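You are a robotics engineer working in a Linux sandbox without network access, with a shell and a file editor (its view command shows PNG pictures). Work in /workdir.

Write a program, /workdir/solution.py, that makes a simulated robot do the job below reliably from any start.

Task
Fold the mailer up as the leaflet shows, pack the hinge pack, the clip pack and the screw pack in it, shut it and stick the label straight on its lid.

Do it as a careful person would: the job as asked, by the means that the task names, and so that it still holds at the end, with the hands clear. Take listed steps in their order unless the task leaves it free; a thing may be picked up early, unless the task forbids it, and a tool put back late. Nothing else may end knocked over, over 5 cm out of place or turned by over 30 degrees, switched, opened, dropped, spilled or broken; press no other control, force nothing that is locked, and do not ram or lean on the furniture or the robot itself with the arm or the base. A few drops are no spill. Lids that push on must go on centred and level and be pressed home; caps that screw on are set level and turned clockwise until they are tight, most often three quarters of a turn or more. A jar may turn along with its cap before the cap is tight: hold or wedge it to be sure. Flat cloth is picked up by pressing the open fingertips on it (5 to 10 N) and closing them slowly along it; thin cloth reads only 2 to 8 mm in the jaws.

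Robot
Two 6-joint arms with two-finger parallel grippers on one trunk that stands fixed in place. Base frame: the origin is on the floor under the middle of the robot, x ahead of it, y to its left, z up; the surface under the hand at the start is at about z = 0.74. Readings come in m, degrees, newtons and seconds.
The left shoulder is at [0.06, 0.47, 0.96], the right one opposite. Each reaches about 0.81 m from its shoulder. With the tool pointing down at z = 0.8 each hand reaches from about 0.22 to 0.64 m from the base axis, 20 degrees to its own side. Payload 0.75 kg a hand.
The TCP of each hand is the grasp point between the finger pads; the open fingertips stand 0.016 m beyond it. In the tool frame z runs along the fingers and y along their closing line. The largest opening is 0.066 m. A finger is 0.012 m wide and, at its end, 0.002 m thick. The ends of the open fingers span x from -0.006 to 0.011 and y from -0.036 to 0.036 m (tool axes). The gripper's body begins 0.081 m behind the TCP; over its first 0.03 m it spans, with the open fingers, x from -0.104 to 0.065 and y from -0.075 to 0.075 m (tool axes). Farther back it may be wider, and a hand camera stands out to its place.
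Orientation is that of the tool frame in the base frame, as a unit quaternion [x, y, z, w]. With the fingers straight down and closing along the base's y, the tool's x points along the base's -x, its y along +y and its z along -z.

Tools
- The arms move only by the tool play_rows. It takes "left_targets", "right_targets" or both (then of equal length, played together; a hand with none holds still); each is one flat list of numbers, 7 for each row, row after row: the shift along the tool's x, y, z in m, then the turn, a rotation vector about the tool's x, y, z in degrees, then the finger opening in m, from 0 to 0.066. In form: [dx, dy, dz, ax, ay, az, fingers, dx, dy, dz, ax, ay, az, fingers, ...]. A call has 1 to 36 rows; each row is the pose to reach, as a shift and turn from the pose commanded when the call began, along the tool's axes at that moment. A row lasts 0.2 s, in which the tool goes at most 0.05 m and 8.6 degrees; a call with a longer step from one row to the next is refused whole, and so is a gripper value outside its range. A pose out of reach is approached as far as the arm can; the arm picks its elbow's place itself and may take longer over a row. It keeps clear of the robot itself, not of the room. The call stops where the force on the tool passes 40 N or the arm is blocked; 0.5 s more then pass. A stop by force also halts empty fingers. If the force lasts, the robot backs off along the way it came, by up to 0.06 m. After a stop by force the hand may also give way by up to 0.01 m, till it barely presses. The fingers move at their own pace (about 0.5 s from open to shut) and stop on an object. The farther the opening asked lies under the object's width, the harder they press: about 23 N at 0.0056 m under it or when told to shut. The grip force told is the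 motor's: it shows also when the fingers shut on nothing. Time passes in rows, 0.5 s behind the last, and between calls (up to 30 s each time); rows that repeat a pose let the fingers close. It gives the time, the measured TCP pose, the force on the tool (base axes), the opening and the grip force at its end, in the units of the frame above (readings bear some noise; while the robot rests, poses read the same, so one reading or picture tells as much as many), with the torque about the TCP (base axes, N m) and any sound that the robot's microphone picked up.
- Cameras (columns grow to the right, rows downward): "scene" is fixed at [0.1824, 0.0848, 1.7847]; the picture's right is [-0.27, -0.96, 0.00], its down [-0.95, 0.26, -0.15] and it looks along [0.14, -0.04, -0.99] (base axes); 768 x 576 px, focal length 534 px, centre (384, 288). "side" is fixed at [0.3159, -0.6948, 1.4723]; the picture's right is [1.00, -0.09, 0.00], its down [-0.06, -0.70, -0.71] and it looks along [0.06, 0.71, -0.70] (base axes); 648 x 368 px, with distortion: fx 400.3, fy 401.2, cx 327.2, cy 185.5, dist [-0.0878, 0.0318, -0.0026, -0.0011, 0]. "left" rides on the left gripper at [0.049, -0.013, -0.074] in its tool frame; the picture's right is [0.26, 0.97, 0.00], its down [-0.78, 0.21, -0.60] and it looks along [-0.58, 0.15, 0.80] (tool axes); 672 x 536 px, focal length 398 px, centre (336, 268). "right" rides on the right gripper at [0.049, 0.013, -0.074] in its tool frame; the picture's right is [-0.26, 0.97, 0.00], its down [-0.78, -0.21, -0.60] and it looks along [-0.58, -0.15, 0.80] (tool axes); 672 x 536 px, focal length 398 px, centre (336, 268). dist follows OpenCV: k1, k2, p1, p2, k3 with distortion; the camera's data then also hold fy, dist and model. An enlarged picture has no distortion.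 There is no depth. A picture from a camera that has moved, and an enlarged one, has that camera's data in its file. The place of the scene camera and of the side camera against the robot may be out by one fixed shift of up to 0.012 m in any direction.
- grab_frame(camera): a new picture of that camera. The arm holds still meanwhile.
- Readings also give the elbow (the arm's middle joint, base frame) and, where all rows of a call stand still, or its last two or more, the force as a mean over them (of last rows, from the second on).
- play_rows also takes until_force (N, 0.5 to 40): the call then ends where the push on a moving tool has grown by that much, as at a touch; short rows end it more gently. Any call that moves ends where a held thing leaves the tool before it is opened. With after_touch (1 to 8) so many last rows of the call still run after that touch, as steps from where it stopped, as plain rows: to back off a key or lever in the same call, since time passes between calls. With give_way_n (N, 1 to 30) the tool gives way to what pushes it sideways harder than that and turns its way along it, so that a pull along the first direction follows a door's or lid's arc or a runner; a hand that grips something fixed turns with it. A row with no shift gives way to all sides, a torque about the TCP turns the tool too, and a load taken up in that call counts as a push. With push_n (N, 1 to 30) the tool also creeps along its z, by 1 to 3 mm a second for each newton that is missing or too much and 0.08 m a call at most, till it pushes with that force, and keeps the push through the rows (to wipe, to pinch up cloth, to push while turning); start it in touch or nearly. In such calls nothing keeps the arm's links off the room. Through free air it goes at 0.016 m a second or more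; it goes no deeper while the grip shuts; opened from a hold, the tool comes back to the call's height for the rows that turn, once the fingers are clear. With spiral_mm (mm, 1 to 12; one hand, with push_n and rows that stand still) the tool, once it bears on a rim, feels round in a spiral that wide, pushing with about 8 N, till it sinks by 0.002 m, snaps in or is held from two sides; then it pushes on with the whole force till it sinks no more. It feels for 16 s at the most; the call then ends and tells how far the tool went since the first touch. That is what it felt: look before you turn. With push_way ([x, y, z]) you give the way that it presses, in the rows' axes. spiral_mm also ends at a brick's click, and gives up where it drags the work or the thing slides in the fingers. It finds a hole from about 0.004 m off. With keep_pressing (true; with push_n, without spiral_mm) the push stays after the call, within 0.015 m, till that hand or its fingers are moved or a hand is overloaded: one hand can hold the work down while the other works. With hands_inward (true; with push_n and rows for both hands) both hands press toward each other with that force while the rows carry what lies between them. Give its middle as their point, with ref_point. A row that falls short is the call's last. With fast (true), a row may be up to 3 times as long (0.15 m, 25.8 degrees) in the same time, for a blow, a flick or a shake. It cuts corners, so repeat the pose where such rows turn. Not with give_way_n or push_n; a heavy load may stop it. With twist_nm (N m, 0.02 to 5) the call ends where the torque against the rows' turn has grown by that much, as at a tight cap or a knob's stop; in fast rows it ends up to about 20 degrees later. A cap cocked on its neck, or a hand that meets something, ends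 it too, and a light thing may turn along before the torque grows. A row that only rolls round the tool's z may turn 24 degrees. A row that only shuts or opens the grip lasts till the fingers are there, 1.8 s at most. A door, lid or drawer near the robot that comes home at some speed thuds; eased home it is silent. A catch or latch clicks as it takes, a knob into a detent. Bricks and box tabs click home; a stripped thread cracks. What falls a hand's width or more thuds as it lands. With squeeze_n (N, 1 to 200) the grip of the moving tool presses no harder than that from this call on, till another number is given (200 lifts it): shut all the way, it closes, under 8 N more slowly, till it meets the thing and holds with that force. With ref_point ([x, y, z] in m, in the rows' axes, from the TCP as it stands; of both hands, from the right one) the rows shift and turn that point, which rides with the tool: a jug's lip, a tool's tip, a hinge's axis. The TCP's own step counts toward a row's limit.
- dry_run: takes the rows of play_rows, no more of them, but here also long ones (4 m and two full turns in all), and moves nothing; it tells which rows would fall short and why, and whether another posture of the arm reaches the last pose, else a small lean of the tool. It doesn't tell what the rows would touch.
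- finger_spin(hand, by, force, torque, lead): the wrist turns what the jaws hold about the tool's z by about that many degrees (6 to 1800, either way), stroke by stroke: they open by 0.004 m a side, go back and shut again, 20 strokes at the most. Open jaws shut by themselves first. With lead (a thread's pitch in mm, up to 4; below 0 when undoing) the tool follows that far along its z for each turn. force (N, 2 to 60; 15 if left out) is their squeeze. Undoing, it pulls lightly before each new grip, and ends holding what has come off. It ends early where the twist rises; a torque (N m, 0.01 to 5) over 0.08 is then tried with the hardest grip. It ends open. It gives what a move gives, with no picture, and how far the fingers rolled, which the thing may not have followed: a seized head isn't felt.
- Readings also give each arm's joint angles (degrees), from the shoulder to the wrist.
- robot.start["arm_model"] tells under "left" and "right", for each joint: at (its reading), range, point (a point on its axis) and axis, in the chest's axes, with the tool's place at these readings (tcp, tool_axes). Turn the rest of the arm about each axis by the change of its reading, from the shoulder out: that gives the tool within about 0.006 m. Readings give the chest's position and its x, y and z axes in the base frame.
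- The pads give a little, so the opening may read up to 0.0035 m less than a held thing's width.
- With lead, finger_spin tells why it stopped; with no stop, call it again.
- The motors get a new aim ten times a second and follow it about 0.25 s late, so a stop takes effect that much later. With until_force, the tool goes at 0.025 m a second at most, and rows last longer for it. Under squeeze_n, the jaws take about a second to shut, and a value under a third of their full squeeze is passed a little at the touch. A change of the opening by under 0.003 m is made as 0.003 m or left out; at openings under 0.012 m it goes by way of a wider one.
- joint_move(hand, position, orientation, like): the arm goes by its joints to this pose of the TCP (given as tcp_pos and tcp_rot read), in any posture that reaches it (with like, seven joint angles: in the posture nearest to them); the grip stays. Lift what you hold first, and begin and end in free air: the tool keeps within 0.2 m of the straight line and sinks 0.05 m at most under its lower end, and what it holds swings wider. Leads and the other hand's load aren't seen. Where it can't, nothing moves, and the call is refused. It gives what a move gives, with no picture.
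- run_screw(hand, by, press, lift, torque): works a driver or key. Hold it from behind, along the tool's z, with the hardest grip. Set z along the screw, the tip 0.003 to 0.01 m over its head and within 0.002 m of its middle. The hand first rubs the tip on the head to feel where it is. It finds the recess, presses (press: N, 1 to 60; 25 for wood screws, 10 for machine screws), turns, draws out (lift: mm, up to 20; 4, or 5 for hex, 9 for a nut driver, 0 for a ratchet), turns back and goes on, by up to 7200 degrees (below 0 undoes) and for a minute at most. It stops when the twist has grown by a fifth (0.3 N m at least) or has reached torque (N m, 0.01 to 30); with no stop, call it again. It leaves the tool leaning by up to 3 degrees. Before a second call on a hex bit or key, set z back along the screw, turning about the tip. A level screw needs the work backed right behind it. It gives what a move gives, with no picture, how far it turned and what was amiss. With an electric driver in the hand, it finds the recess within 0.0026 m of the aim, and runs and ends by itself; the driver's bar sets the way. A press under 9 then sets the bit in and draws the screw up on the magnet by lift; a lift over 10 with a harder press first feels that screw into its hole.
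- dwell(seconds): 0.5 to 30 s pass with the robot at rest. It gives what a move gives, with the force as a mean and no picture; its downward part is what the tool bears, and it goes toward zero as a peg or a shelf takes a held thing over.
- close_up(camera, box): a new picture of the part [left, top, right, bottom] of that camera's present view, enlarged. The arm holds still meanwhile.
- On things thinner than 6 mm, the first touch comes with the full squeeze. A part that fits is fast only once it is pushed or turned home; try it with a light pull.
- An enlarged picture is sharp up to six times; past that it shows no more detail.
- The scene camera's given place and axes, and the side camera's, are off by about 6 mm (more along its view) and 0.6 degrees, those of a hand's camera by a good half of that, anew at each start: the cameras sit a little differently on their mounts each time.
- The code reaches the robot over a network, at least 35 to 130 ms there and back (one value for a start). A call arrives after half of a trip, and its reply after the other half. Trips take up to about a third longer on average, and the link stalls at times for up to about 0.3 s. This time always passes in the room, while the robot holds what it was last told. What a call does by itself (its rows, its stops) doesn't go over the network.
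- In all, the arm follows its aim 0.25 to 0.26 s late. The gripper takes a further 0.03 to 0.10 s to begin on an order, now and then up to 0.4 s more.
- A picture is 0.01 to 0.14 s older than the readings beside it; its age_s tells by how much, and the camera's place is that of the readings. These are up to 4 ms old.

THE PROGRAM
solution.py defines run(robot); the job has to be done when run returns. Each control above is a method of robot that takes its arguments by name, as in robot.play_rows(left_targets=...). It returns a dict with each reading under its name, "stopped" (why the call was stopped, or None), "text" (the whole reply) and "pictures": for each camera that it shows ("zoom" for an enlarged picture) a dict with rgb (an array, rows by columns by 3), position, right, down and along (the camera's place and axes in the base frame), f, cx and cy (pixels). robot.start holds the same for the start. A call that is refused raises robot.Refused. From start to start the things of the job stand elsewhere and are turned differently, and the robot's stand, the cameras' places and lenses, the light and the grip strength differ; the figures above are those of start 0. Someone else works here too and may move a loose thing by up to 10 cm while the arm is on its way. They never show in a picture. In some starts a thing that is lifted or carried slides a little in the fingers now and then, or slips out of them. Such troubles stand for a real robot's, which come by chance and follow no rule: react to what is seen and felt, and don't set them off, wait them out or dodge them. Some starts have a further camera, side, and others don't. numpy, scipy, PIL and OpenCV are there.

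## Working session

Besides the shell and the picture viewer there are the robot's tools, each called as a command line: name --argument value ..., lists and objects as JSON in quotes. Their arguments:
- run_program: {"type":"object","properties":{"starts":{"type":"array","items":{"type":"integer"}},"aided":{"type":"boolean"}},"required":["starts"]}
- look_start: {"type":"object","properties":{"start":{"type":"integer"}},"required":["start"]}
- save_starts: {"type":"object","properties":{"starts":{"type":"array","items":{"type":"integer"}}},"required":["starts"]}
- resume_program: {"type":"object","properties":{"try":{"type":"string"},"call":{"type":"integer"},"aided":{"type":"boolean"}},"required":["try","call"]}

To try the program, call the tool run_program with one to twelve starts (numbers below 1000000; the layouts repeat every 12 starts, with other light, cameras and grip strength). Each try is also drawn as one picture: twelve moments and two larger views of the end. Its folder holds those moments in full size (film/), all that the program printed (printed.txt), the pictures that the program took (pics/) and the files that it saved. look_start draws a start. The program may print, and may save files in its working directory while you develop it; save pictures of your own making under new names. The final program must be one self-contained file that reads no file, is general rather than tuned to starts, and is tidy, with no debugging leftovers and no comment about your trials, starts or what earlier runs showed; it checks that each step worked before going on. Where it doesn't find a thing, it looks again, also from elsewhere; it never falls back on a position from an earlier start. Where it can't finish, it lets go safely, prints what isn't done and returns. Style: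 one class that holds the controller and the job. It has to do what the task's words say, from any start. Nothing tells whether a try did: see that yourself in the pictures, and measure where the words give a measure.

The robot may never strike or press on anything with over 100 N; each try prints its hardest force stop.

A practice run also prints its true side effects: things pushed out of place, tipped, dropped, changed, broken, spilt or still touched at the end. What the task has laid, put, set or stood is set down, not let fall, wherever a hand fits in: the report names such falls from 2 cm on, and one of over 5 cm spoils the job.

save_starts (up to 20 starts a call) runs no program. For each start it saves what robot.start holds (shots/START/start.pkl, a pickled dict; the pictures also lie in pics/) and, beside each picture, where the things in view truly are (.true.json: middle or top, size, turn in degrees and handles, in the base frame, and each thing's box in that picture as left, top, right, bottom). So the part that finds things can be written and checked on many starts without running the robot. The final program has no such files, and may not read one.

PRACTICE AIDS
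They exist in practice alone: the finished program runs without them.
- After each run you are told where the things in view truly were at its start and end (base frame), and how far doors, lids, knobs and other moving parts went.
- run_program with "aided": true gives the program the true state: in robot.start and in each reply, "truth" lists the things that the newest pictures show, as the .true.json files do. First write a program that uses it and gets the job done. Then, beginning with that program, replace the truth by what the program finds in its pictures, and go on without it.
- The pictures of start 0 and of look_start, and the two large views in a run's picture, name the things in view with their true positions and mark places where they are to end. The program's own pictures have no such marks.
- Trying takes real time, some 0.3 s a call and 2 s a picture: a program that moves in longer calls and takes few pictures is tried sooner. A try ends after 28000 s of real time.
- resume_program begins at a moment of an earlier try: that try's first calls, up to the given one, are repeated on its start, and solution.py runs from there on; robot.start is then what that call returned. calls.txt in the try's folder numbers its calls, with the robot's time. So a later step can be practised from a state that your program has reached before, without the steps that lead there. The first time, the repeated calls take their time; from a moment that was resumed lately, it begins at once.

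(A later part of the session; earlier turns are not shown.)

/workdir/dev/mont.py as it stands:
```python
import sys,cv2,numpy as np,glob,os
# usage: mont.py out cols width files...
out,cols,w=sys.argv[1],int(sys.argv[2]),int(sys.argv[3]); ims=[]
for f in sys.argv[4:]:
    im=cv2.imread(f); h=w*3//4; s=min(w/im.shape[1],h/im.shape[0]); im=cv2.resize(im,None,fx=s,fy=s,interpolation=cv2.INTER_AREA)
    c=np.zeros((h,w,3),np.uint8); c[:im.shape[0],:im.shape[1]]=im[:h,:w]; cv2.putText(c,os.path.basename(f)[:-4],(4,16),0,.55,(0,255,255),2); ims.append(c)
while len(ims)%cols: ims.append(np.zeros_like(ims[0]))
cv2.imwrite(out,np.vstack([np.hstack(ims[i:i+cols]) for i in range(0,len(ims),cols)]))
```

```bash
cd /workdir && ls && wc -l src/*.py && cat b.sh lr.sh flt.sh
```

```text
__pycache__
b.sh
dev
flt.sh
lr.sh
mk.sh
pics
runs
shots
solution.py
src
start0
tmp
  342 src/a_head.py
  251 src/b_ctl.py
  200 src/c_cal.py
  148 src/c_see.py
   95 src/d_place.py
   97 src/dev.py
  193 src/e_fold.py
   90 src/f_pack.py
   85 src/g_shut.py
  116 src/h_label.py
 1617 total
#!/bin/bash
cd /workdir; cat src/[a-y]_*.py src/dev.py $1 > solution.py; python3 -m py_compile solution.py; date +%T
#!/bin/bash
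# last run: print, and montage of snaps.  usage: lr.sh cols width [glob]
cd /workdir; python3 -c "import cv2,numpy;cv2.imwrite(\"tmp/a.png\",numpy.zeros((8,8),\"uint8\"))"; D=$(ls -d runs/* | sort -V | tail -1); date +%T; echo $D
cat $D/log.txt 2>/dev/null | tail -${N:-70}
if [ -n "$1" ] && ls $D/${3:-s[0-9]*.png} >/dev/null 2>&1; then python3 dev/mont.py tmp/a.png $1 $2 $(cd $D; ls ${3:-s[0-9]*.png} | sed "s#^#$D/#"); fi
#!/bin/bash
sed -E 's/ [LR](be|fe|ow)=(89|90|91)//g; s/ [LR]iw=(98|99)//g; s/ [LR]wt=(80|81)//g; s/ (bw|fw)=(88|89|90)//g' | cut -c1-${W:-200}
```

```bash
cd /workdir && cat src/a_head.py src/b_ctl.py
```

```text
"""Fold a roll-end mailer, pack three packs in it, shut it and label it."""
import re
from itertools import product

import cv2
import numpy as np
from scipy.ndimage import map_coordinates
from scipy.optimize import least_squares
from scipy.spatial.transform import Rotation

A = np.array
HANDS = ("left", "right")
SIDE = {"left": -1, "right": 1}     # the end of the mailer (sign of its x) that a hand serves
OTHER = {"left": "right", "right": "left"}

# Lengths are in mm and angles in degrees. The mailer's frame has its origin on the table
# under the middle of the floor, x along the long side and y towards the lid.
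TABLE = 740.0
TIP = A([1.5, 0, 16])               # middle of the finger ends, in the tool frame
JOINT_MIN = A([-175, -104, 2, -175, -105, -175.0])
JOINT_MAX = A([175, 70, 178, 175, 126, 175.0])
STIFFNESS = A([43, 265, 227, 10.4, 37, 10.4])   # N m per radian
# How far out an arm may be: its joint zeros, its shoulder, the seat of its fingers and its camera's mount.
ARM_SPREAD = A([1, 0.7, 0.7, 3, 3, 4, 5, 5, 3, 2.5, 2.5, 2.5, 0.4, 0.4, 0.1, 4, 4, 4, 1, 1, 1])
# A finger: half its width and its thickness at the end, and the slopes of its four faces.
FINGER = (4.92, 2.02, 0.09, 0.425, 0.35, 0.2)
# A hand as boxes, from its fingertips: three stretches of the shut fingers, rail, the two cameras, body.
HAND_BOXES = A([((-10, -9, -20), (8, 9, 0)), ((-20, -20, -50), (14, 20, -20)), ((-30, -36, -97), (20, 36, -50)),
                ((-35, -76, -125), (20, 76, -97)), ((30, -24, -112), (64, 24, -82)), ((-115, -22, -160), (-40, 22, -97)),
                ((-38, -32, -250), (38, 32, -125))])
HAND = np.vstack([np.stack(np.meshgrid(*(np.linspace(a, b, 2 + (b - a) // 20) for a, b in zip(*box))), -1).reshape(-1, 3)
                  for box in HAND_BOXES])
# What stands round the work place: the edge of the robot's stand and the leaflet.
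ROOM = A([(180, y, 833) for y in range(-600, 600, 15)]
         + [(615 + 0.45 * z, y, TABLE + z) for y in range(-300, 300, 20) for z in range(0, 260, 20)])
# Azimuth, pitch, roll and place of the right hand for calibration; the left hand mirrors them.
SURVEY = [(230, 80, 0, 160, 140, 70), (200, 50, 0, -40, 100, 110), (110, 60, -120, 180, -20, 150),
          (160, 80, 30, 160, -60, 80), (160, 40, 150, 220, -20, 150), (220, 40, 150, 140, 20, 150),
          (140, 50, 120, -80, 160, 110), (110, 50, 0, 40, 20, 110)]
UP = A([0, 0, 1.0])
SET = 0.6                           # the share of a fold that a crease keeps when it is held a while
HOME = A([338, -15.0])              # where the middle of the mailer's floor is brought
# Each pack: its strongest colour and by how much at least, its size, and its place on the mailer's floor.
PACKS = {"hinge pack": (2, 0.28, (70, 42, 17), (46, 6)), "clip pack": (1, 0.2, (70, 36, 17), (-49, 6)),
         "screw pack": (0, 0.45, (55, 36, 17), (-3, 6))}
CUBE = A(list(product((-0.5, 0.5), (-0.5, 0.5), (0, 1))))
# Points round the label with their outward normals; the height of its feeder; its place on the lid.
LABEL_RIM, LABEL_OUT = A([((side * 30, y, 0), (side, 0, 0)) for side in (-1, 1) for y in range(-39, 40, 3)]
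                         + [((x, end * 42.5, 0), (0, end, 0)) for end in (-1, 1) for x in range(-27, 28, 3)]).swapaxes(0, 1)
FEEDER_HEIGHT = 75
LABEL_PLACE = A([20, 2, 56.5])


def turn(axis, angle):
    c, s = np.cos(np.radians(angle)), np.sin(np.radians(angle))
    return A({"x": [[1, 0, 0], [0, c, -s], [0, s, c]], "y": [[c, 0, s], [0, 1, 0], [-s, 0, c]],
              "z": [[c, -s, 0], [s, c, 0], [0, 0, 1]]}[axis])


def rotation(vector):
    return Rotation.from_rotvec(vector, degrees=True).as_matrix()


def rotvec(matrix):
    return Rotation.from_matrix(matrix).as_rotvec(degrees=True)


def norm(v):
    return np.linalg.norm(v, axis=-1)


def unit(v):
    return v / (norm(v)[..., None] + 1e-9)


def wrap(angle, period=360):
    return (angle + period / 2) % period - period / 2


def chain(hand, q):
    """Joint axes, joint points, fingertip place and tool axes for six joint angles."""
    m = SIDE[hand]
    shoulder = A([60, -470.0 * m, 960])
    r0 = turn("z", m * q[0])
    r1 = r0 @ turn("y", q[1])
    r2 = r1 @ turn("y", q[2])
    r3 = r2 @ turn("z", m * q[3])
    tool = r3 @ turn("y", q[4]) @ turn("z", m * q[5])
    elbow = shoulder + r1 @ A([60, 0, 300.0])
    wrist = elbow + 300 * r2[:, 2]
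    axes = A([[0, 0, m], r0[:, 1], r0[:, 1], m * r2[:, 2], r3[:, 1], m * tool[:, 2]])
    return axes, A([shoulder, shoulder, elbow, wrist, wrist, wrist]), wrist + tool @ (TIP + [0, 0, 200]), tool


def forward(hand, q):
    return chain(hand, q)[2:]


def inverse(hand, place, tool, bent=1):
    """The joint angles that put the fingertips there, with the wrist bent down (1) or up (-1), or None."""
    m = SIDE[hand]
    w = place - tool @ (TIP + [0, 0, 200]) - [60, -470.0 * m, 960]
    upper, out = np.hypot(60, 300), np.hypot(w[0], w[1])
    c = (w @ w - upper ** 2 - 300 ** 2) / (600 * upper)
    if abs(c) > 1:
        return None
    bend, kink = np.arccos(c), np.arctan2(60, 300)
    lean = np.arctan2(out, w[2]) - np.arctan2(300 * np.sin(bend), upper + 300 * np.cos(bend))
    q0, q1, q2 = np.degrees([np.arctan2(w[1], w[0]), lean - kink, bend + kink])
    r = (turn("z", q0) @ turn("y", q1 + q2)).T @ tool
    q3, q5 = np.degrees([np.arctan2(bent * r[1, 2], bent * r[0, 2]), np.arctan2(bent * r[2, 1], -bent * r[2, 0])])
    q = A([m * q0, q1, q2, m * q3, bent * np.degrees(np.arccos(np.clip(r[2, 2], -1, 1))), m * q5])
    return q if (q >= JOINT_MIN).all() and (q <= JOINT_MAX).all() else None


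def yielding(hand, q, force):
    """Per joint: how far it yields to gravity and to the tool's push, and its friction band."""
    axes, points, tip, tool = chain(hand, q)
    shoulder, elbow, wrist = points[1:4]
    masses = [(1, 0.8, shoulder + 0.7 * (elbow - shoulder)), (2, 0.55, elbow + 0.6 * (wrist - elbow)),
              (4, 0.15, wrist + 45 * tool[:, 2]), (5, 0.59, wrist + tool @ A([-27, 0, 111]))]
    load = np.zeros(6)
    for last, mass, centre in masses:
        load[:last + 1] += (axes * np.cross(centre - points, [0, 0, -0.00981 * mass])).sum(1)[:last + 1]
    push = (axes * np.cross(tip - points, force / 1000)).sum(1)
    sag = A([0, 0.175, 0.183, 0.35, 0.22, 0]) * load
    band = A([0.27, 0.155, 0.122, 0.17, 0.17, 0.29]) + A([0, 0.091, 0.112, 0, 0, 0]) * abs(load)
    return sag - np.degrees(push / STIFFNESS), band


def pointing(azimuth, pitch, roll=0):
    """Tool axes that point at that azimuth and so far below level; at roll 0 the jaws close level."""
    return turn("z", azimuth) @ turn("y", 90 + pitch) @ turn("z", roll)


def clearance(points, place, tool, opening=0):
    """How far a hand in this pose stays from the nearest of these points."""
    points = (points - place) @ tool
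    wider = np.outer([1, 1, 1, 0, 0, 0, 0], [0, opening / 2, 0])
    beyond = np.maximum(HAND_BOXES[:, 0] - wider - points[:, None], points[:, None] - HAND_BOXES[:, 1] - wider)
    return norm(beyond.clip(0)).min()


def posed(hand, place, azimuth, pitch, roll=0):
    """A place and tool axes given for the right hand, mirrored if it is the left one."""
    m = SIDE[hand]
    return A(place, float) * [m, 1, 1], pointing(90 + m * (azimuth - 90), pitch, m * roll)


# The die-cut blank: half its outline, and the slots in its floor.
HALF = [(0, -98), (6, -99.5), (10, -104), (11.5, -109), (95.5, -109), (95.5, -107.3), (119.5, -105.5),
        (145, -91.5), (145, -60.5), (140.5, -56.5), (98, -56.5), (98, -54), (104, -55.3), (153.3, -55.3),
        (153.3, -51.8), (160.5, -51.5), (212.7, -48.5), (212.7, -39), (215.7, -36.5), (215.7, -20),
        (212.7, -17.5), (212.7, 17.5), (215.7, 20), (215.7, 36.5), (212.7, 39), (212.7, 48.5), (160.5, 51.5),
        (153.3, 51.8), (153.3, 55.3), (104, 55.3), (98, 54), (98, 56.5), (140.5, 56.5), (145, 60.5), (145, 91.5),
        (119.5, 105.5), (95.5, 107.3), (95.5, 109), (87.5, 109), (87.5, 111), (99, 114), (108, 120.5),
        (116.5, 130), (126, 143), (132.7, 155), (132.7, 190.5), (87.5, 206), (87.5, 213), (82, 213), (82, 238),
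        (80.5, 246), (75.5, 253.5), (68.5, 258.5), (60, 260.5), (0, 260.5)]
OUTLINE = A(HALF + [(-x, y) for x, y in HALF[-2:0:-1]])
SLOTS = [A([(x - 2.2, y - 11), (x - 2.2, y + 11), (x + 2.2, y + 11), (x + 2.2, y - 11)])
         for x in (-91.3, 91.3) for y in (-28, 28)]


# The panels of the right half: parent, a point of the crease, the way outward from it, and the outline.
SHAPES = {
    "floor": (None, (0, 0), (0, 0), [(98, -54), (98, 54)]),
    "front": ("floor", (0, -54), (0, -1), [(0, -98), (6, -99.5), (11.5, -109), (95.5, -109), (95.5, -54)]),
    "back": ("floor", (0, 54), (0, 1), [(95.5, 54), (95.5, 109)]),
    "lid": ("back", (0, 109), (0, 1), [(87.5, 109), (87.5, 213)]),
    "tuck": ("lid", (0, 213), (0, 1), [(82, 213), (82, 238), (80.5, 246), (75.5, 253.5), (68.5, 258.5), (60, 260.5)]),
    "front ear": ("front", (95.5, 0), (1, 0), [(95.5, -107.3), (119.5, -105.5), (145, -91.5), (145, -60.5),
                                               (140.5, -56.5), (95.5, -56.5)]),
    "back ear": ("back", (95.5, 0), (1, 0), [(95.5, 56.5), (140.5, 56.5), (145, 60.5), (145, 91.5), (119.5, 105.5),
                                             (95.5, 107.3)]),
    "wing": ("lid", (87.5, 0), (1, 0), [(87.5, 111), (99, 114), (108, 120.5), (116.5, 130), (126, 143), (132.7, 155),
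                                        (132.7, 190.5), (87.5, 206)]),
    "outer": ("floor", (98, 0), (1, 0), [(98, -55), (153.3, -55.3), (153.3, 55.3), (98, 55)]),
    "top": ("outer", (153.3, 0), (1, 0), [(153.3, -51.8), (160.3, -51.5), (160.3, 51.5), (153.3, 51.8)]),
    "inner": ("top", (160.3, 0), (1, 0), [(160.3, -51.5), (212.7, -48.5), (212.7, 48.5), (160.3, 51.5)]),
}


def flat_panels():
    """Each panel's parent, hinge point, way outward and outline; side panels go by (name, side)."""
    found = {}
    for name, (parent, point, outward, outline) in SHAPES.items():
        for side in ((-1, 1) if outward[0] else (0,)):
            key, flip = ((name, side), [side, 1]) if side else (name, [1, 1])
            shape = A(outline) * flip if side else np.vstack([outline, A(outline)[::-1] * [-1, 1]])
            found[key] = (parent if parent in found else (parent, side), np.r_[A(point) * flip, 1.5], A(outward) * flip, shape)
    return found


PANELS = flat_panels()
# The cut edges of each panel, as pairs of points in the middle of the card's thickness.
CUTS = {key: A([[(*a, 1.5), (*b, 1.5)] for a, b in zip(shape, np.roll(shape, -1, 0))
                if norm(b - a) > 4 and cv2.pointPolygonTest(OUTLINE.astype(np.float32), tuple((a + b) / 2), True) < 1.5]).reshape(-1, 2, 3)
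        for key, (*_, shape) in PANELS.items()}


def dots(shape, pitch):
    """Points that cover a polygon."""
    low, high = shape.min(0), shape.max(0)
    grid = product(*(np.linspace(a, b, 2 + int((b - a) / pitch)) for a, b in zip(low, high)))
    return A([*shape, *(p for p in grid if cv2.pointPolygonTest(shape.astype(np.float32), p, True) > -1)])


DOTS = {key: dots(shape, 12) for key, (*_, shape) in PANELS.items()}
# Points round each panel: the panel's number, the place on the flat blank and the way along the rim.
RIM_PANEL, RIM, RIM_ALONG = map(A, zip(*(
    (k, [*point, 1.5], [*unit(b - a), 0]) for k, (*_, shape) in enumerate(PANELS.values())
    for a, b in zip(shape, np.roll(shape, -1, 0)) for point in np.linspace(a, b, 1 + round(norm(b - a) / 5))[1:-1])))


# How the outer wall, top and inner wall of a side may stand, from flat to locked.
SIDE_STATES = [(0, 0, 0), (0, 20, 0), (20, 30, 0), (40, 45, 3), (55, 55, 5), (66, 59, 6), (75, 62, 20), (80, 65, 40),
               (90, 85, 45), (90, 95, 60), (90, 90, 90)]


def side_folds(side, angles):
    return {(name, side): float(angle) for name, angle in zip(("outer", "top", "inner"), angles)}


def panels(folds):
    """Axes, shift and flat outline of each panel for these crease angles."""
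    found = {}
    for key, (parent, hinge, outward, shape) in PANELS.items():
        axes, shift = found.get(parent, (np.eye(3), np.zeros(3)))[:2]
        fold = turn("y", -outward[0] * folds.get(key, 0)) if outward[0] else turn("x", outward[1] * folds.get(key, 0))
        found[key] = (axes @ fold, shift + axes @ (hinge - fold @ hinge), shape)
    return found


def spot(folds, panel, x, y, z=1.5):
    """Where a point of the flat blank comes to lie."""
    axes, shift, _ = panels(folds)[panel]
    return axes @ [x, y, z] + shift


# Strokes of the right hand that fold a panel; the left hand mirrors them. Each row: the crease's angle; the
# point that the finger touches, as on the flat blank; azimuth, pitch and roll of the hand; its opening; its push.
PAGE = [(0, 104, 180, 9.7, 180, 36, 90, 66, 0), (10, 104.5, 179, 16, 173, 24, 72, 66, 0.8),
        (20, 105, 178, 18.5, 171, 16, 60, 66, 1.1), (50, 105, 178, 18.5, 172, 16, 35, 66, 1.1),
        (90, 105, 178, 18.5, 168, 16, 10, 66, 1.1)]
BACK = [(40, 80, 185, 3, 187, 8, 45, 0, 1), (70, 80, 185, 5, 200, 10, 30, 0, 1), (90, 80, 185, 5, 205, 15, 20, 0, 1),
        (130, 80, 185, 6, 203, 35, 0, 0, 1), (170, 80, 185, 7, 198, 55, 0, 0, 1)]
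BACK_LOW = [(70, 70, 122, -3, 207, 27, 40, 0, 1.7), (95, 70, 122, -2.5, 217, 33, 40, 0, 1.7),
            (125, 70, 122, -2, 226, 36, 40, 0, 1.7), (152, 70, 122, -1.5, 226, 38, 40, 0, 1.9)]
FRONT = [(20, -25, -97, -14.5, 135, 76, 135, 66, 2.3), (50, -25, -92, -7, 135, 76, 135, 66, 2.3),
         (75, -25, -91, 0, 135, 76, 135, 66, 2.8), (90, -25, -92, 0, 132, 72, 126, 66, 3.2),
         (125, -25, -93, 0, 130, 64, 112, 66, 3.2), (160, -25, -94, 0, 130, 62, 106, 66, 3.4)]
EARS = {"front ear": [(0, 133, -81, -3, 178, 42, 120, 0, 0.9), (45, 133, -81, -2.5, 170, 41, 120, 0, 0.9),
                      (90, 133, -81, -2.5, 169, 40, 112, 0, 0.9), (120, 133, -81, -2.5, 175, 41, 100, 0, 0.9),
                      (150, 133, -81, -2.5, 184, 42, 110, 0, 0.9)],
        "back ear": [(0, 133, 81, -3, 202, 47, 100, 0, 0.9), (45, 133, 81, -2.5, 188, 40, 100, 0, 0.9),
                     (90, 133, 81, -2.5, 172, 39, 80, 0, 0.9), (150, 133, 81, -2.5, 157, 39, 80, 0, 0.9)]}
WING = [(0, 122, 160, -3, 208, 22, -90, 0, 1.8), (30, 122, 160, -2.5, 200, 22, -90, 0, 1.8),
        (90, 122, 160, -2.5, 180, 22, -90, 0, 1.8), (145, 122, 160, -2.5, 160, 22, -90, 0, 1.8),
        (170, 122, 160, -2.5, 149, 22, -90, 0, 1.8)]
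NUDGE = {"back": BACK_LOW, "front": [(0, 76, -100, -3, 90, 75, 0, 0, 0.6)]}
# Strokes that fold a side, in the plane across its creases. Each row: x and z of the finger that works; pitch
# and opening of the hand; the push along x and z. RAISE works with the lower finger and ROLL with the upper one.
RAISE = [(216, 45, 80, 66, 0, 0), (216, 7, 80, 66, 0, 0), (203, 8, 80, 66, -0.8, 0), (196, 19, 80, 66, -1.5, 0.3),
         (186, 30, 80, 66, -1.5, 0.3), (162, 59, 78, 66, -1.2, 0.1), (131, 81, 72, 50, -1.1, -0.1),
         (95, 88, 69, 40, -1, -0.5), (66, 81, 69, 36, -1, -1), (58, 66, 69, 36, -0.7, -1.6), (57, 52, 69, 36, -0.3, -1.7)]
ROLL = [(152, 100, 69, 46, 0, 0), (140, 67, 69, 46, 0, 0), (128, 67, 69, 46, -0.5, 0), (105, 72, 69, 46, -1.2, -0.3),
< truncated lines 267-319 >
...ts, along, outward, reach, hidden=None, ridge=False):
        """Seeks the sharpest fall of `image` across each edge point, or its ridge, within `reach` pixels.

        Gives the pixels found, the edge normals in the picture and the size of the fall."""
        at = self.pixel(points)
        t = self.pixel(points + along) - at
        n = np.c_[t[:, 1], -t[:, 0]] / (norm(t)[:, None] + 1e-9)
        n *= np.sign(((self.pixel(points + outward) - at) * n).sum(1))[:, None]
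        steps = np.arange(-reach - 2, reach + 2.01, 0.5)
        where = (at[:, None] + n[:, None] * steps[:, None] - 0.5).transpose(2, 0, 1)[::-1]
        value = map_coordinates(image, where, order=1, mode="nearest")
        fall, steps = value[:, 2:-2] if ridge else value[:, :-4] - value[:, 4:], steps[2:-2]
        if hidden is not None:
            fall *= map_coordinates(hidden, where, order=0, mode="nearest")[:, 2:-2] == 0
        j = np.argmax(fall[:, 1:-1] * (1 - 0.3 * (steps[1:-1] / (reach + 1)) ** 2), 1) + 1
        before, peak, after = (fall[np.arange(len(j)), j + k] for k in (-1, 0, 1))
        shift = steps[j] + 0.5 * np.clip((before - after) / (2 * (before - 2 * peak + after) - 1e-9), -1, 1)
        return at + n * shift[:, None], n, peak * (self.holds(at) & (abs(shift) < reach))


class Trouble(Exception):
    """A step could not be done."""


class Job:
    # ------------------------------------------------------------------ the arms
    def __init__(self, robot):
        self.robot, self.now = robot, robot.start
        self.table = TABLE
        self.origin, self.yaw = A([350, 0, TABLE]), -90.0       # the mailer's frame
        self.zero = {h: np.zeros(6) for h in HANDS}             # true less read joint angles
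        self.mount = {h: np.zeros(6) for h in HANDS}            # true less told place of a hand camera
        self.scene_fix = np.zeros(6)
        self.shift = {h: np.zeros(3) for h in HANDS}            # true less told place of a shoulder
        self.wrist = {h: np.zeros(6) for h in HANDS}            # true less told seat of the fingers
        self.folds = dict.fromkeys(list(PANELS)[1:], 0.0)       # the angle of each crease
        self.room = ROOM                                        # points on other things, in the base frame
        self.grip, self.bent = {h: 66.0 for h in HANDS}, {h: 1 for h in HANDS}
        self.sent, self.goal, self.way, self.trim, self.push = {}, {}, {}, {}, {}
        self.clicks = 0                                         # how many the microphone has picked up
        self.locked = set()                                     # sides whose tabs have clicked
        self.packs = {}                                         # each pack's foot, yaw and size as last seen
        self.adrift = set()                                     # hands whose command is not exactly known
        for h in HANDS:
            self.push[h] = np.zeros(3)
            self.rest(h)
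        self.scene = View(robot.start["pictures"]["scene"])

    def call(self, name, **arguments):
        try:
            reply = getattr(self.robot, name)(**arguments)
        except self.robot.Refused as refusal:
            raise Trouble(str(refusal)) from None
        if "left_tcp_pos" in reply:
            self.now = reply
        self.clicks += sum(heard.count("click") for heard in re.findall("heard:.*", reply["text"]))
        return reply

    def reading(self, h):
        tool = Rotation.from_quat(self.now[h + "_tcp_rot"]).as_matrix()
        return 1000 * A(self.now[h + "_tcp_pos"]) + tool @ TIP, tool

    def joints(self, h):
        """The joint angles as read, refined by the finer reading of the tool's pose."""
        coarse = np.delete(A(self.now[h + "_joint angles"], float), 2)
        fine = inverse(h, *self.reading(h), np.copysign(1, coarse[4]))
        return fine if fine is not None and abs(fine - coarse).max() < 1 else coarse

    def opening(self, h):
        return 1000 * self.now[h + "_opening"]

    def stopped(self, h):
        """After a stop the robot commands the pose that it measured; an arm that rests on nothing has sagged since."""
        q = self.joints(h)
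        self.sent[h] = forward(h, q - (self.push[h][2] > -10) * yielding(h, q, np.zeros(3))[0])
        self.adrift.add(h)

    def rest(self, h):
        """Takes the arm's present pose as its aim."""
        self.stopped(h)
        self.goal[h], self.way[h], self.trim[h], self.push[h] = self.joints(h), np.zeros(6), np.zeros(6), np.zeros(3)

    def anchor(self, h):
        """Rows are relative; in free air, this gives the hand the command that it is thought to have."""
        place, tool = self.sent[h]
        self.call("joint_move", hand=h, position=((place - tool @ TIP) / 1000).tolist(),
                  orientation=Rotation.from_matrix(tool).as_quat().tolist(), like=np.insert(self.goal[h], 2, 0).tolist())
        self.adrift.discard(h)

    def rebend(self, h, bent):
        """Bends a wrist down (1) or up (-1), high over its own side of the table."""
        if self.bent[h] != bent:
            place = self.local([440, -330 * SIDE[h], self.table + 220])
            tools = {1: pointing(25 * SIDE[h] - self.yaw, 78), -1: pointing(10 * SIDE[h] - self.yaw, 28, 90 * SIDE[h])}
            self.fly(**{h: (place, tools[-bent])})
            self.bent[h] = bent
            q = self.goal[h] = self.solve(h, place, tools[bent])
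            self.sent[h] = forward(h, q - yielding(h, q, np.zeros(3))[0])
            self.anchor(h)

    def world(self, place):
        return self.origin + A(place, float) @ turn("z", self.yaw).T

    def local(self, place):
        return (A(place, float) - self.origin) @ turn("z", self.yaw)

    def true_pose(self, h, q):
        place, tool = forward(h, q + self.zero[h])
        return place + self.shift[h] + tool @ self.wrist[h][:3], tool @ rotation(self.wrist[h][3:])

    def pose_at(self, h, q):
        place, tool = self.true_pose(h, q)
        return self.local(place), turn("z", -self.yaw) @ tool

    def pose(self, h):
        """Where the fingertips truly are, in the mailer's frame."""
        return self.pose_at(h, self.joints(h))

    def aim(self, h):
        return self.pose_at(h, self.goal[h])

    def lag(self, h):
        return self.pose(h)[0] - self.aim(h)[0]

    def solve(self, h, place, tool):
        tool = turn("z", self.yaw) @ tool @ rotation(-self.wrist[h][3:])
        q = inverse(h, self.world(place) - self.shift[h] - tool @ self.wrist[h][:3], tool, self.bent[h])
        return None if q is None else q - self.zero[h]

    def easy(self, h, place, tool):
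        """Whether a pose lies well within reach, with the wrist bent enough to be steered."""
        q = self.solve(h, place, tool)
        return q is not None and q[2] > 34 and abs(q[4]) > 24

    def path(self, h, stops, step=30, swing=6.5):
        """Rows (joints, opening, push) through stops of (place, tool axes, opening, push); None keeps one."""
        rows = []
        last = [*self.aim(h), self.grip[h], self.push[h]]
        for stop in stops:
            stop = list(stop) + [None] * 4
            new = [a if b is None else A(b, float) for a, b in zip(last, stop)]
            spin = rotvec(last[1].T @ new[1])
            n = int(np.ceil(max(1, norm(new[0] - last[0]) / step, norm(spin) / swing, norm(new[3] - last[3]) / 4) - 1e-3))
            for u in np.arange(1, n + 1) / n:
                place = last[0] + u * (new[0] - last[0])
                q = self.solve(h, place, last[1] @ rotation(u * spin))
                if q is None:
                    raise Trouble(f"the {h} hand cannot reach {np.round(self.world(place))}")
                rows.append((q, float(new[2]), last[3] + u * (new[3] - last[3])))
            last = new
        return rows

    @staticmethod
    def sweep(h, q0, q1):
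        """Joint angles, row by row, of a quick move through free air."""
        places, tools = zip(*(forward(h, q) for q in np.linspace(q0, q1, 11)))
        pace = max(norm(np.diff(places, axis=0)).max() / 72,
                   max(norm(rotvec(a.T @ b)) for a, b in zip(tools, tools[1:])) / 17)
        n = int(np.ceil(10 * pace)) + 1
        return [q0 + u * (q1 - q0) for u in (np.r_[0.5, np.arange(1.5, n - 1), n - 1] / (n - 1) if n > 1 else [1])]

    def obstacles(self, h):
        """Points on all that a hand has to keep clear of."""
        card = np.vstack([DOTS[key] @ axes[:, :2].T + shift + 1.5 * axes[:, 2]
                          for key, (axes, shift, _) in panels(self.folds).items()])
        place, tool = self.aim(OTHER[h])
        return np.vstack([card[card[:, 2] > 6], place + HAND @ tool.T, self.local(self.room)])

    def route(self, h, place, tool, grip=None):
        """Rows that take the arm by its joints to a pose, with a detour where the direct way is not clear."""
        grip = self.grip[h] if grip is None else grip
        start, goal, points = self.goal[h], self.solve(h, place, tool), self.obstacles(h)
        if goal is None:
            raise Trouble(f"the {h} hand cannot reach {np.round(self.world(place))}")

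        def near(q):
            place, tool = self.pose_at(h, q)
            ways = [(0, 0, 70), (0, -50, 90), (90 * SIDE[h], -30, 60), -90 * tool[:, 2], (0, -40, 170), (120 * SIDE[h], -60, 150)]
            return [q] + [v for v in (self.solve(h, place + way, tool) for way in ways) if v is not None]

        def risk(q0, q1):
            count = 2 + int(abs(q1 - q0).max() / 3)
            poses = [self.pose_at(h, q) for q in np.linspace(q0, q1, count)[1:-1]]
            return sum(max(0, 22 - min(clearance(points, *pose, max(grip, self.grip[h])), pose[0][2] + 5)) ** 2 / 20
                       for pose in poses) + abs(q1 - q0).max() / 30

        legs = [(start, goal)]
        if risk(start, goal) > abs(goal - start).max() / 30 + 3:
            outs, ins = ([(risk(q, v), v) for v in near(q)] for q in (start, goal))
            (_, out), (_, into) = min(product(outs, ins), key=lambda p: p[0][0] + p[1][0] + risk(p[0][1], p[1][1]))
            legs = [(a, b) for a, b in ((start, out), (out, into), (into, goal)) if a is not b]
        rows = [q for a, b in legs for q in [*self.sweep(h, a, b), b]][:-1]
        return [(q, grip, np.zeros(3)) for q in rows]

    def play(self, plans, ways=None, resume=6, **options):
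        """Plays rows for one hand or both, with each joint's sag and friction made up for."""
        count = max(map(len, plans.values()))
        for first in range(0, count, 36):
            targets = {}
            for h, plan in plans.items():
                origin, axes = self.sent[h]
                origin, targets[h + "_targets"] = origin - axes @ TIP, []
                for k in range(first, min(first + 36, count)):
                    q, self.grip[h], self.push[h] = plan[min(k, len(plan) - 1)]
                    self.way[h] = ways[h] if ways else np.clip(self.way[h] + (q - self.goal[h]) / 0.1, -1, 1)
                    self.goal[h] = q
                    sag, band = yielding(h, q, turn("z", self.yaw) @ self.push[h])
                    place, tool = self.sent[h] = forward(h, q - sag + band * self.way[h] + self.trim[h])
                    shift = (place - tool @ TIP - origin) @ axes / 1000
                    targets[h + "_targets"] += [*map(float, shift), *map(float, rotvec(axes.T @ tool)),
                                                float(np.clip(self.grip[h] / 1000, 0, 0.066))]
            reply = self.call("play_rows", **targets, **options)
            if "held thing" in (reply["stopped"] or "") and resume:
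                # Card that yields between the fingers is taken for a thing that slips: go on from there.
                done = first + int(re.search(r"row (\d+)", reply["stopped"])[1]) - 1
                for h in HANDS:
                    self.stopped(h)
                rest = {h: plans.get(h, [])[done:] or [(self.goal[h], self.grip[h], self.push[h])] for h in HANDS}
                return self.play(rest, resume=resume - 1, **options)
            astray = any(norm(self.lag(h)) > 35 + 5 * norm(self.push[h][:2]) for h in plans)
            if reply["stopped"] or "out of reach" in reply["text"] or astray:
                for h in HANDS if reply["stopped"] else plans:
                    self.rest(h)
                raise Trouble(reply["stopped"] or "a hand fell short of its way")

    def go(self, h, *stops, step=30, swing=6.5, **options):
        """Takes a hand through stops. If the other holds the mailer down, it takes up the sideways push."""
        plans, other = {h: self.path(h, stops, step, swing)}, OTHER[h]
        if self.push[other][2] < -10:
            plans[other] = [(self.goal[other], self.grip[other], self.push[other] + 0.8 * (self.push[h] - push) * [1, 1, 0])
                            for *_, push in plans[h]]
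        self.play(plans, **options)

    def fly(self, **poses):
        """Takes hands through free air to (place, tool axes[, opening])."""
        for h in poses:
            self.trim[h] = np.zeros(6)
        self.play({h: self.route(h, *pose) for h, pose in poses.items()}, fast=True)
        for h in self.adrift & set(poses):
            self.anchor(h)

    def settle(self, *hands, within=0.8, tries=4):
        """Trims the command of hands in free air till they stand where they should."""
        for _ in range(tries):
            plans, ways = {}, {}
            for h in (h for h in hands if norm(self.lag(h)) > within):
                error = self.goal[h] - self.joints(h)
                error *= abs(error) > [0.04, 0.04, 0.05, 0.1, 0.1, 0.3]
                back = (error != 0) & (error * self.way[h] <= 0)
                self.trim[h] = self.trim[h] + np.clip(np.where(back, 0.5, 1) * error, -1, 1)
                plans[h], ways[h] = [(self.goal[h], self.grip[h], self.push[h])], np.where(back, np.sign(error), self.way[h])
            if not plans:
                break
            self.play(plans, ways)

    def park(self, *hands):
        """Takes hands up and aside, out of the scene camera's way."""
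        for h in hands:
            self.rebend(h, 1)
        self.fly(**{h: (self.local([300, -400 * SIDE[h], self.table + 230]),
                        pointing(55 * SIDE[h] - self.yaw, 75)) for h in hands})

    def let_go(self):
        """Takes all pushes off and draws the hands back from the work, the one that holds it down last."""
        for h in sorted(HANDS, key=lambda h: -self.push[h][2]):
            place, tool = self.aim(h)
            ways = (-65 * tool[:, 2] + 10 * UP, 65 * UP, 30 * UP) if place[2] < 170 else ()
            for way in ways:
                try:
                    self.go(h, (None, None, None, 0 * UP), (None, None, min(66, self.opening(h) + 10)), (None,),
                            (place + way,), step=12)
                    break
                except Trouble:
                    place = self.aim(h)[0]
```

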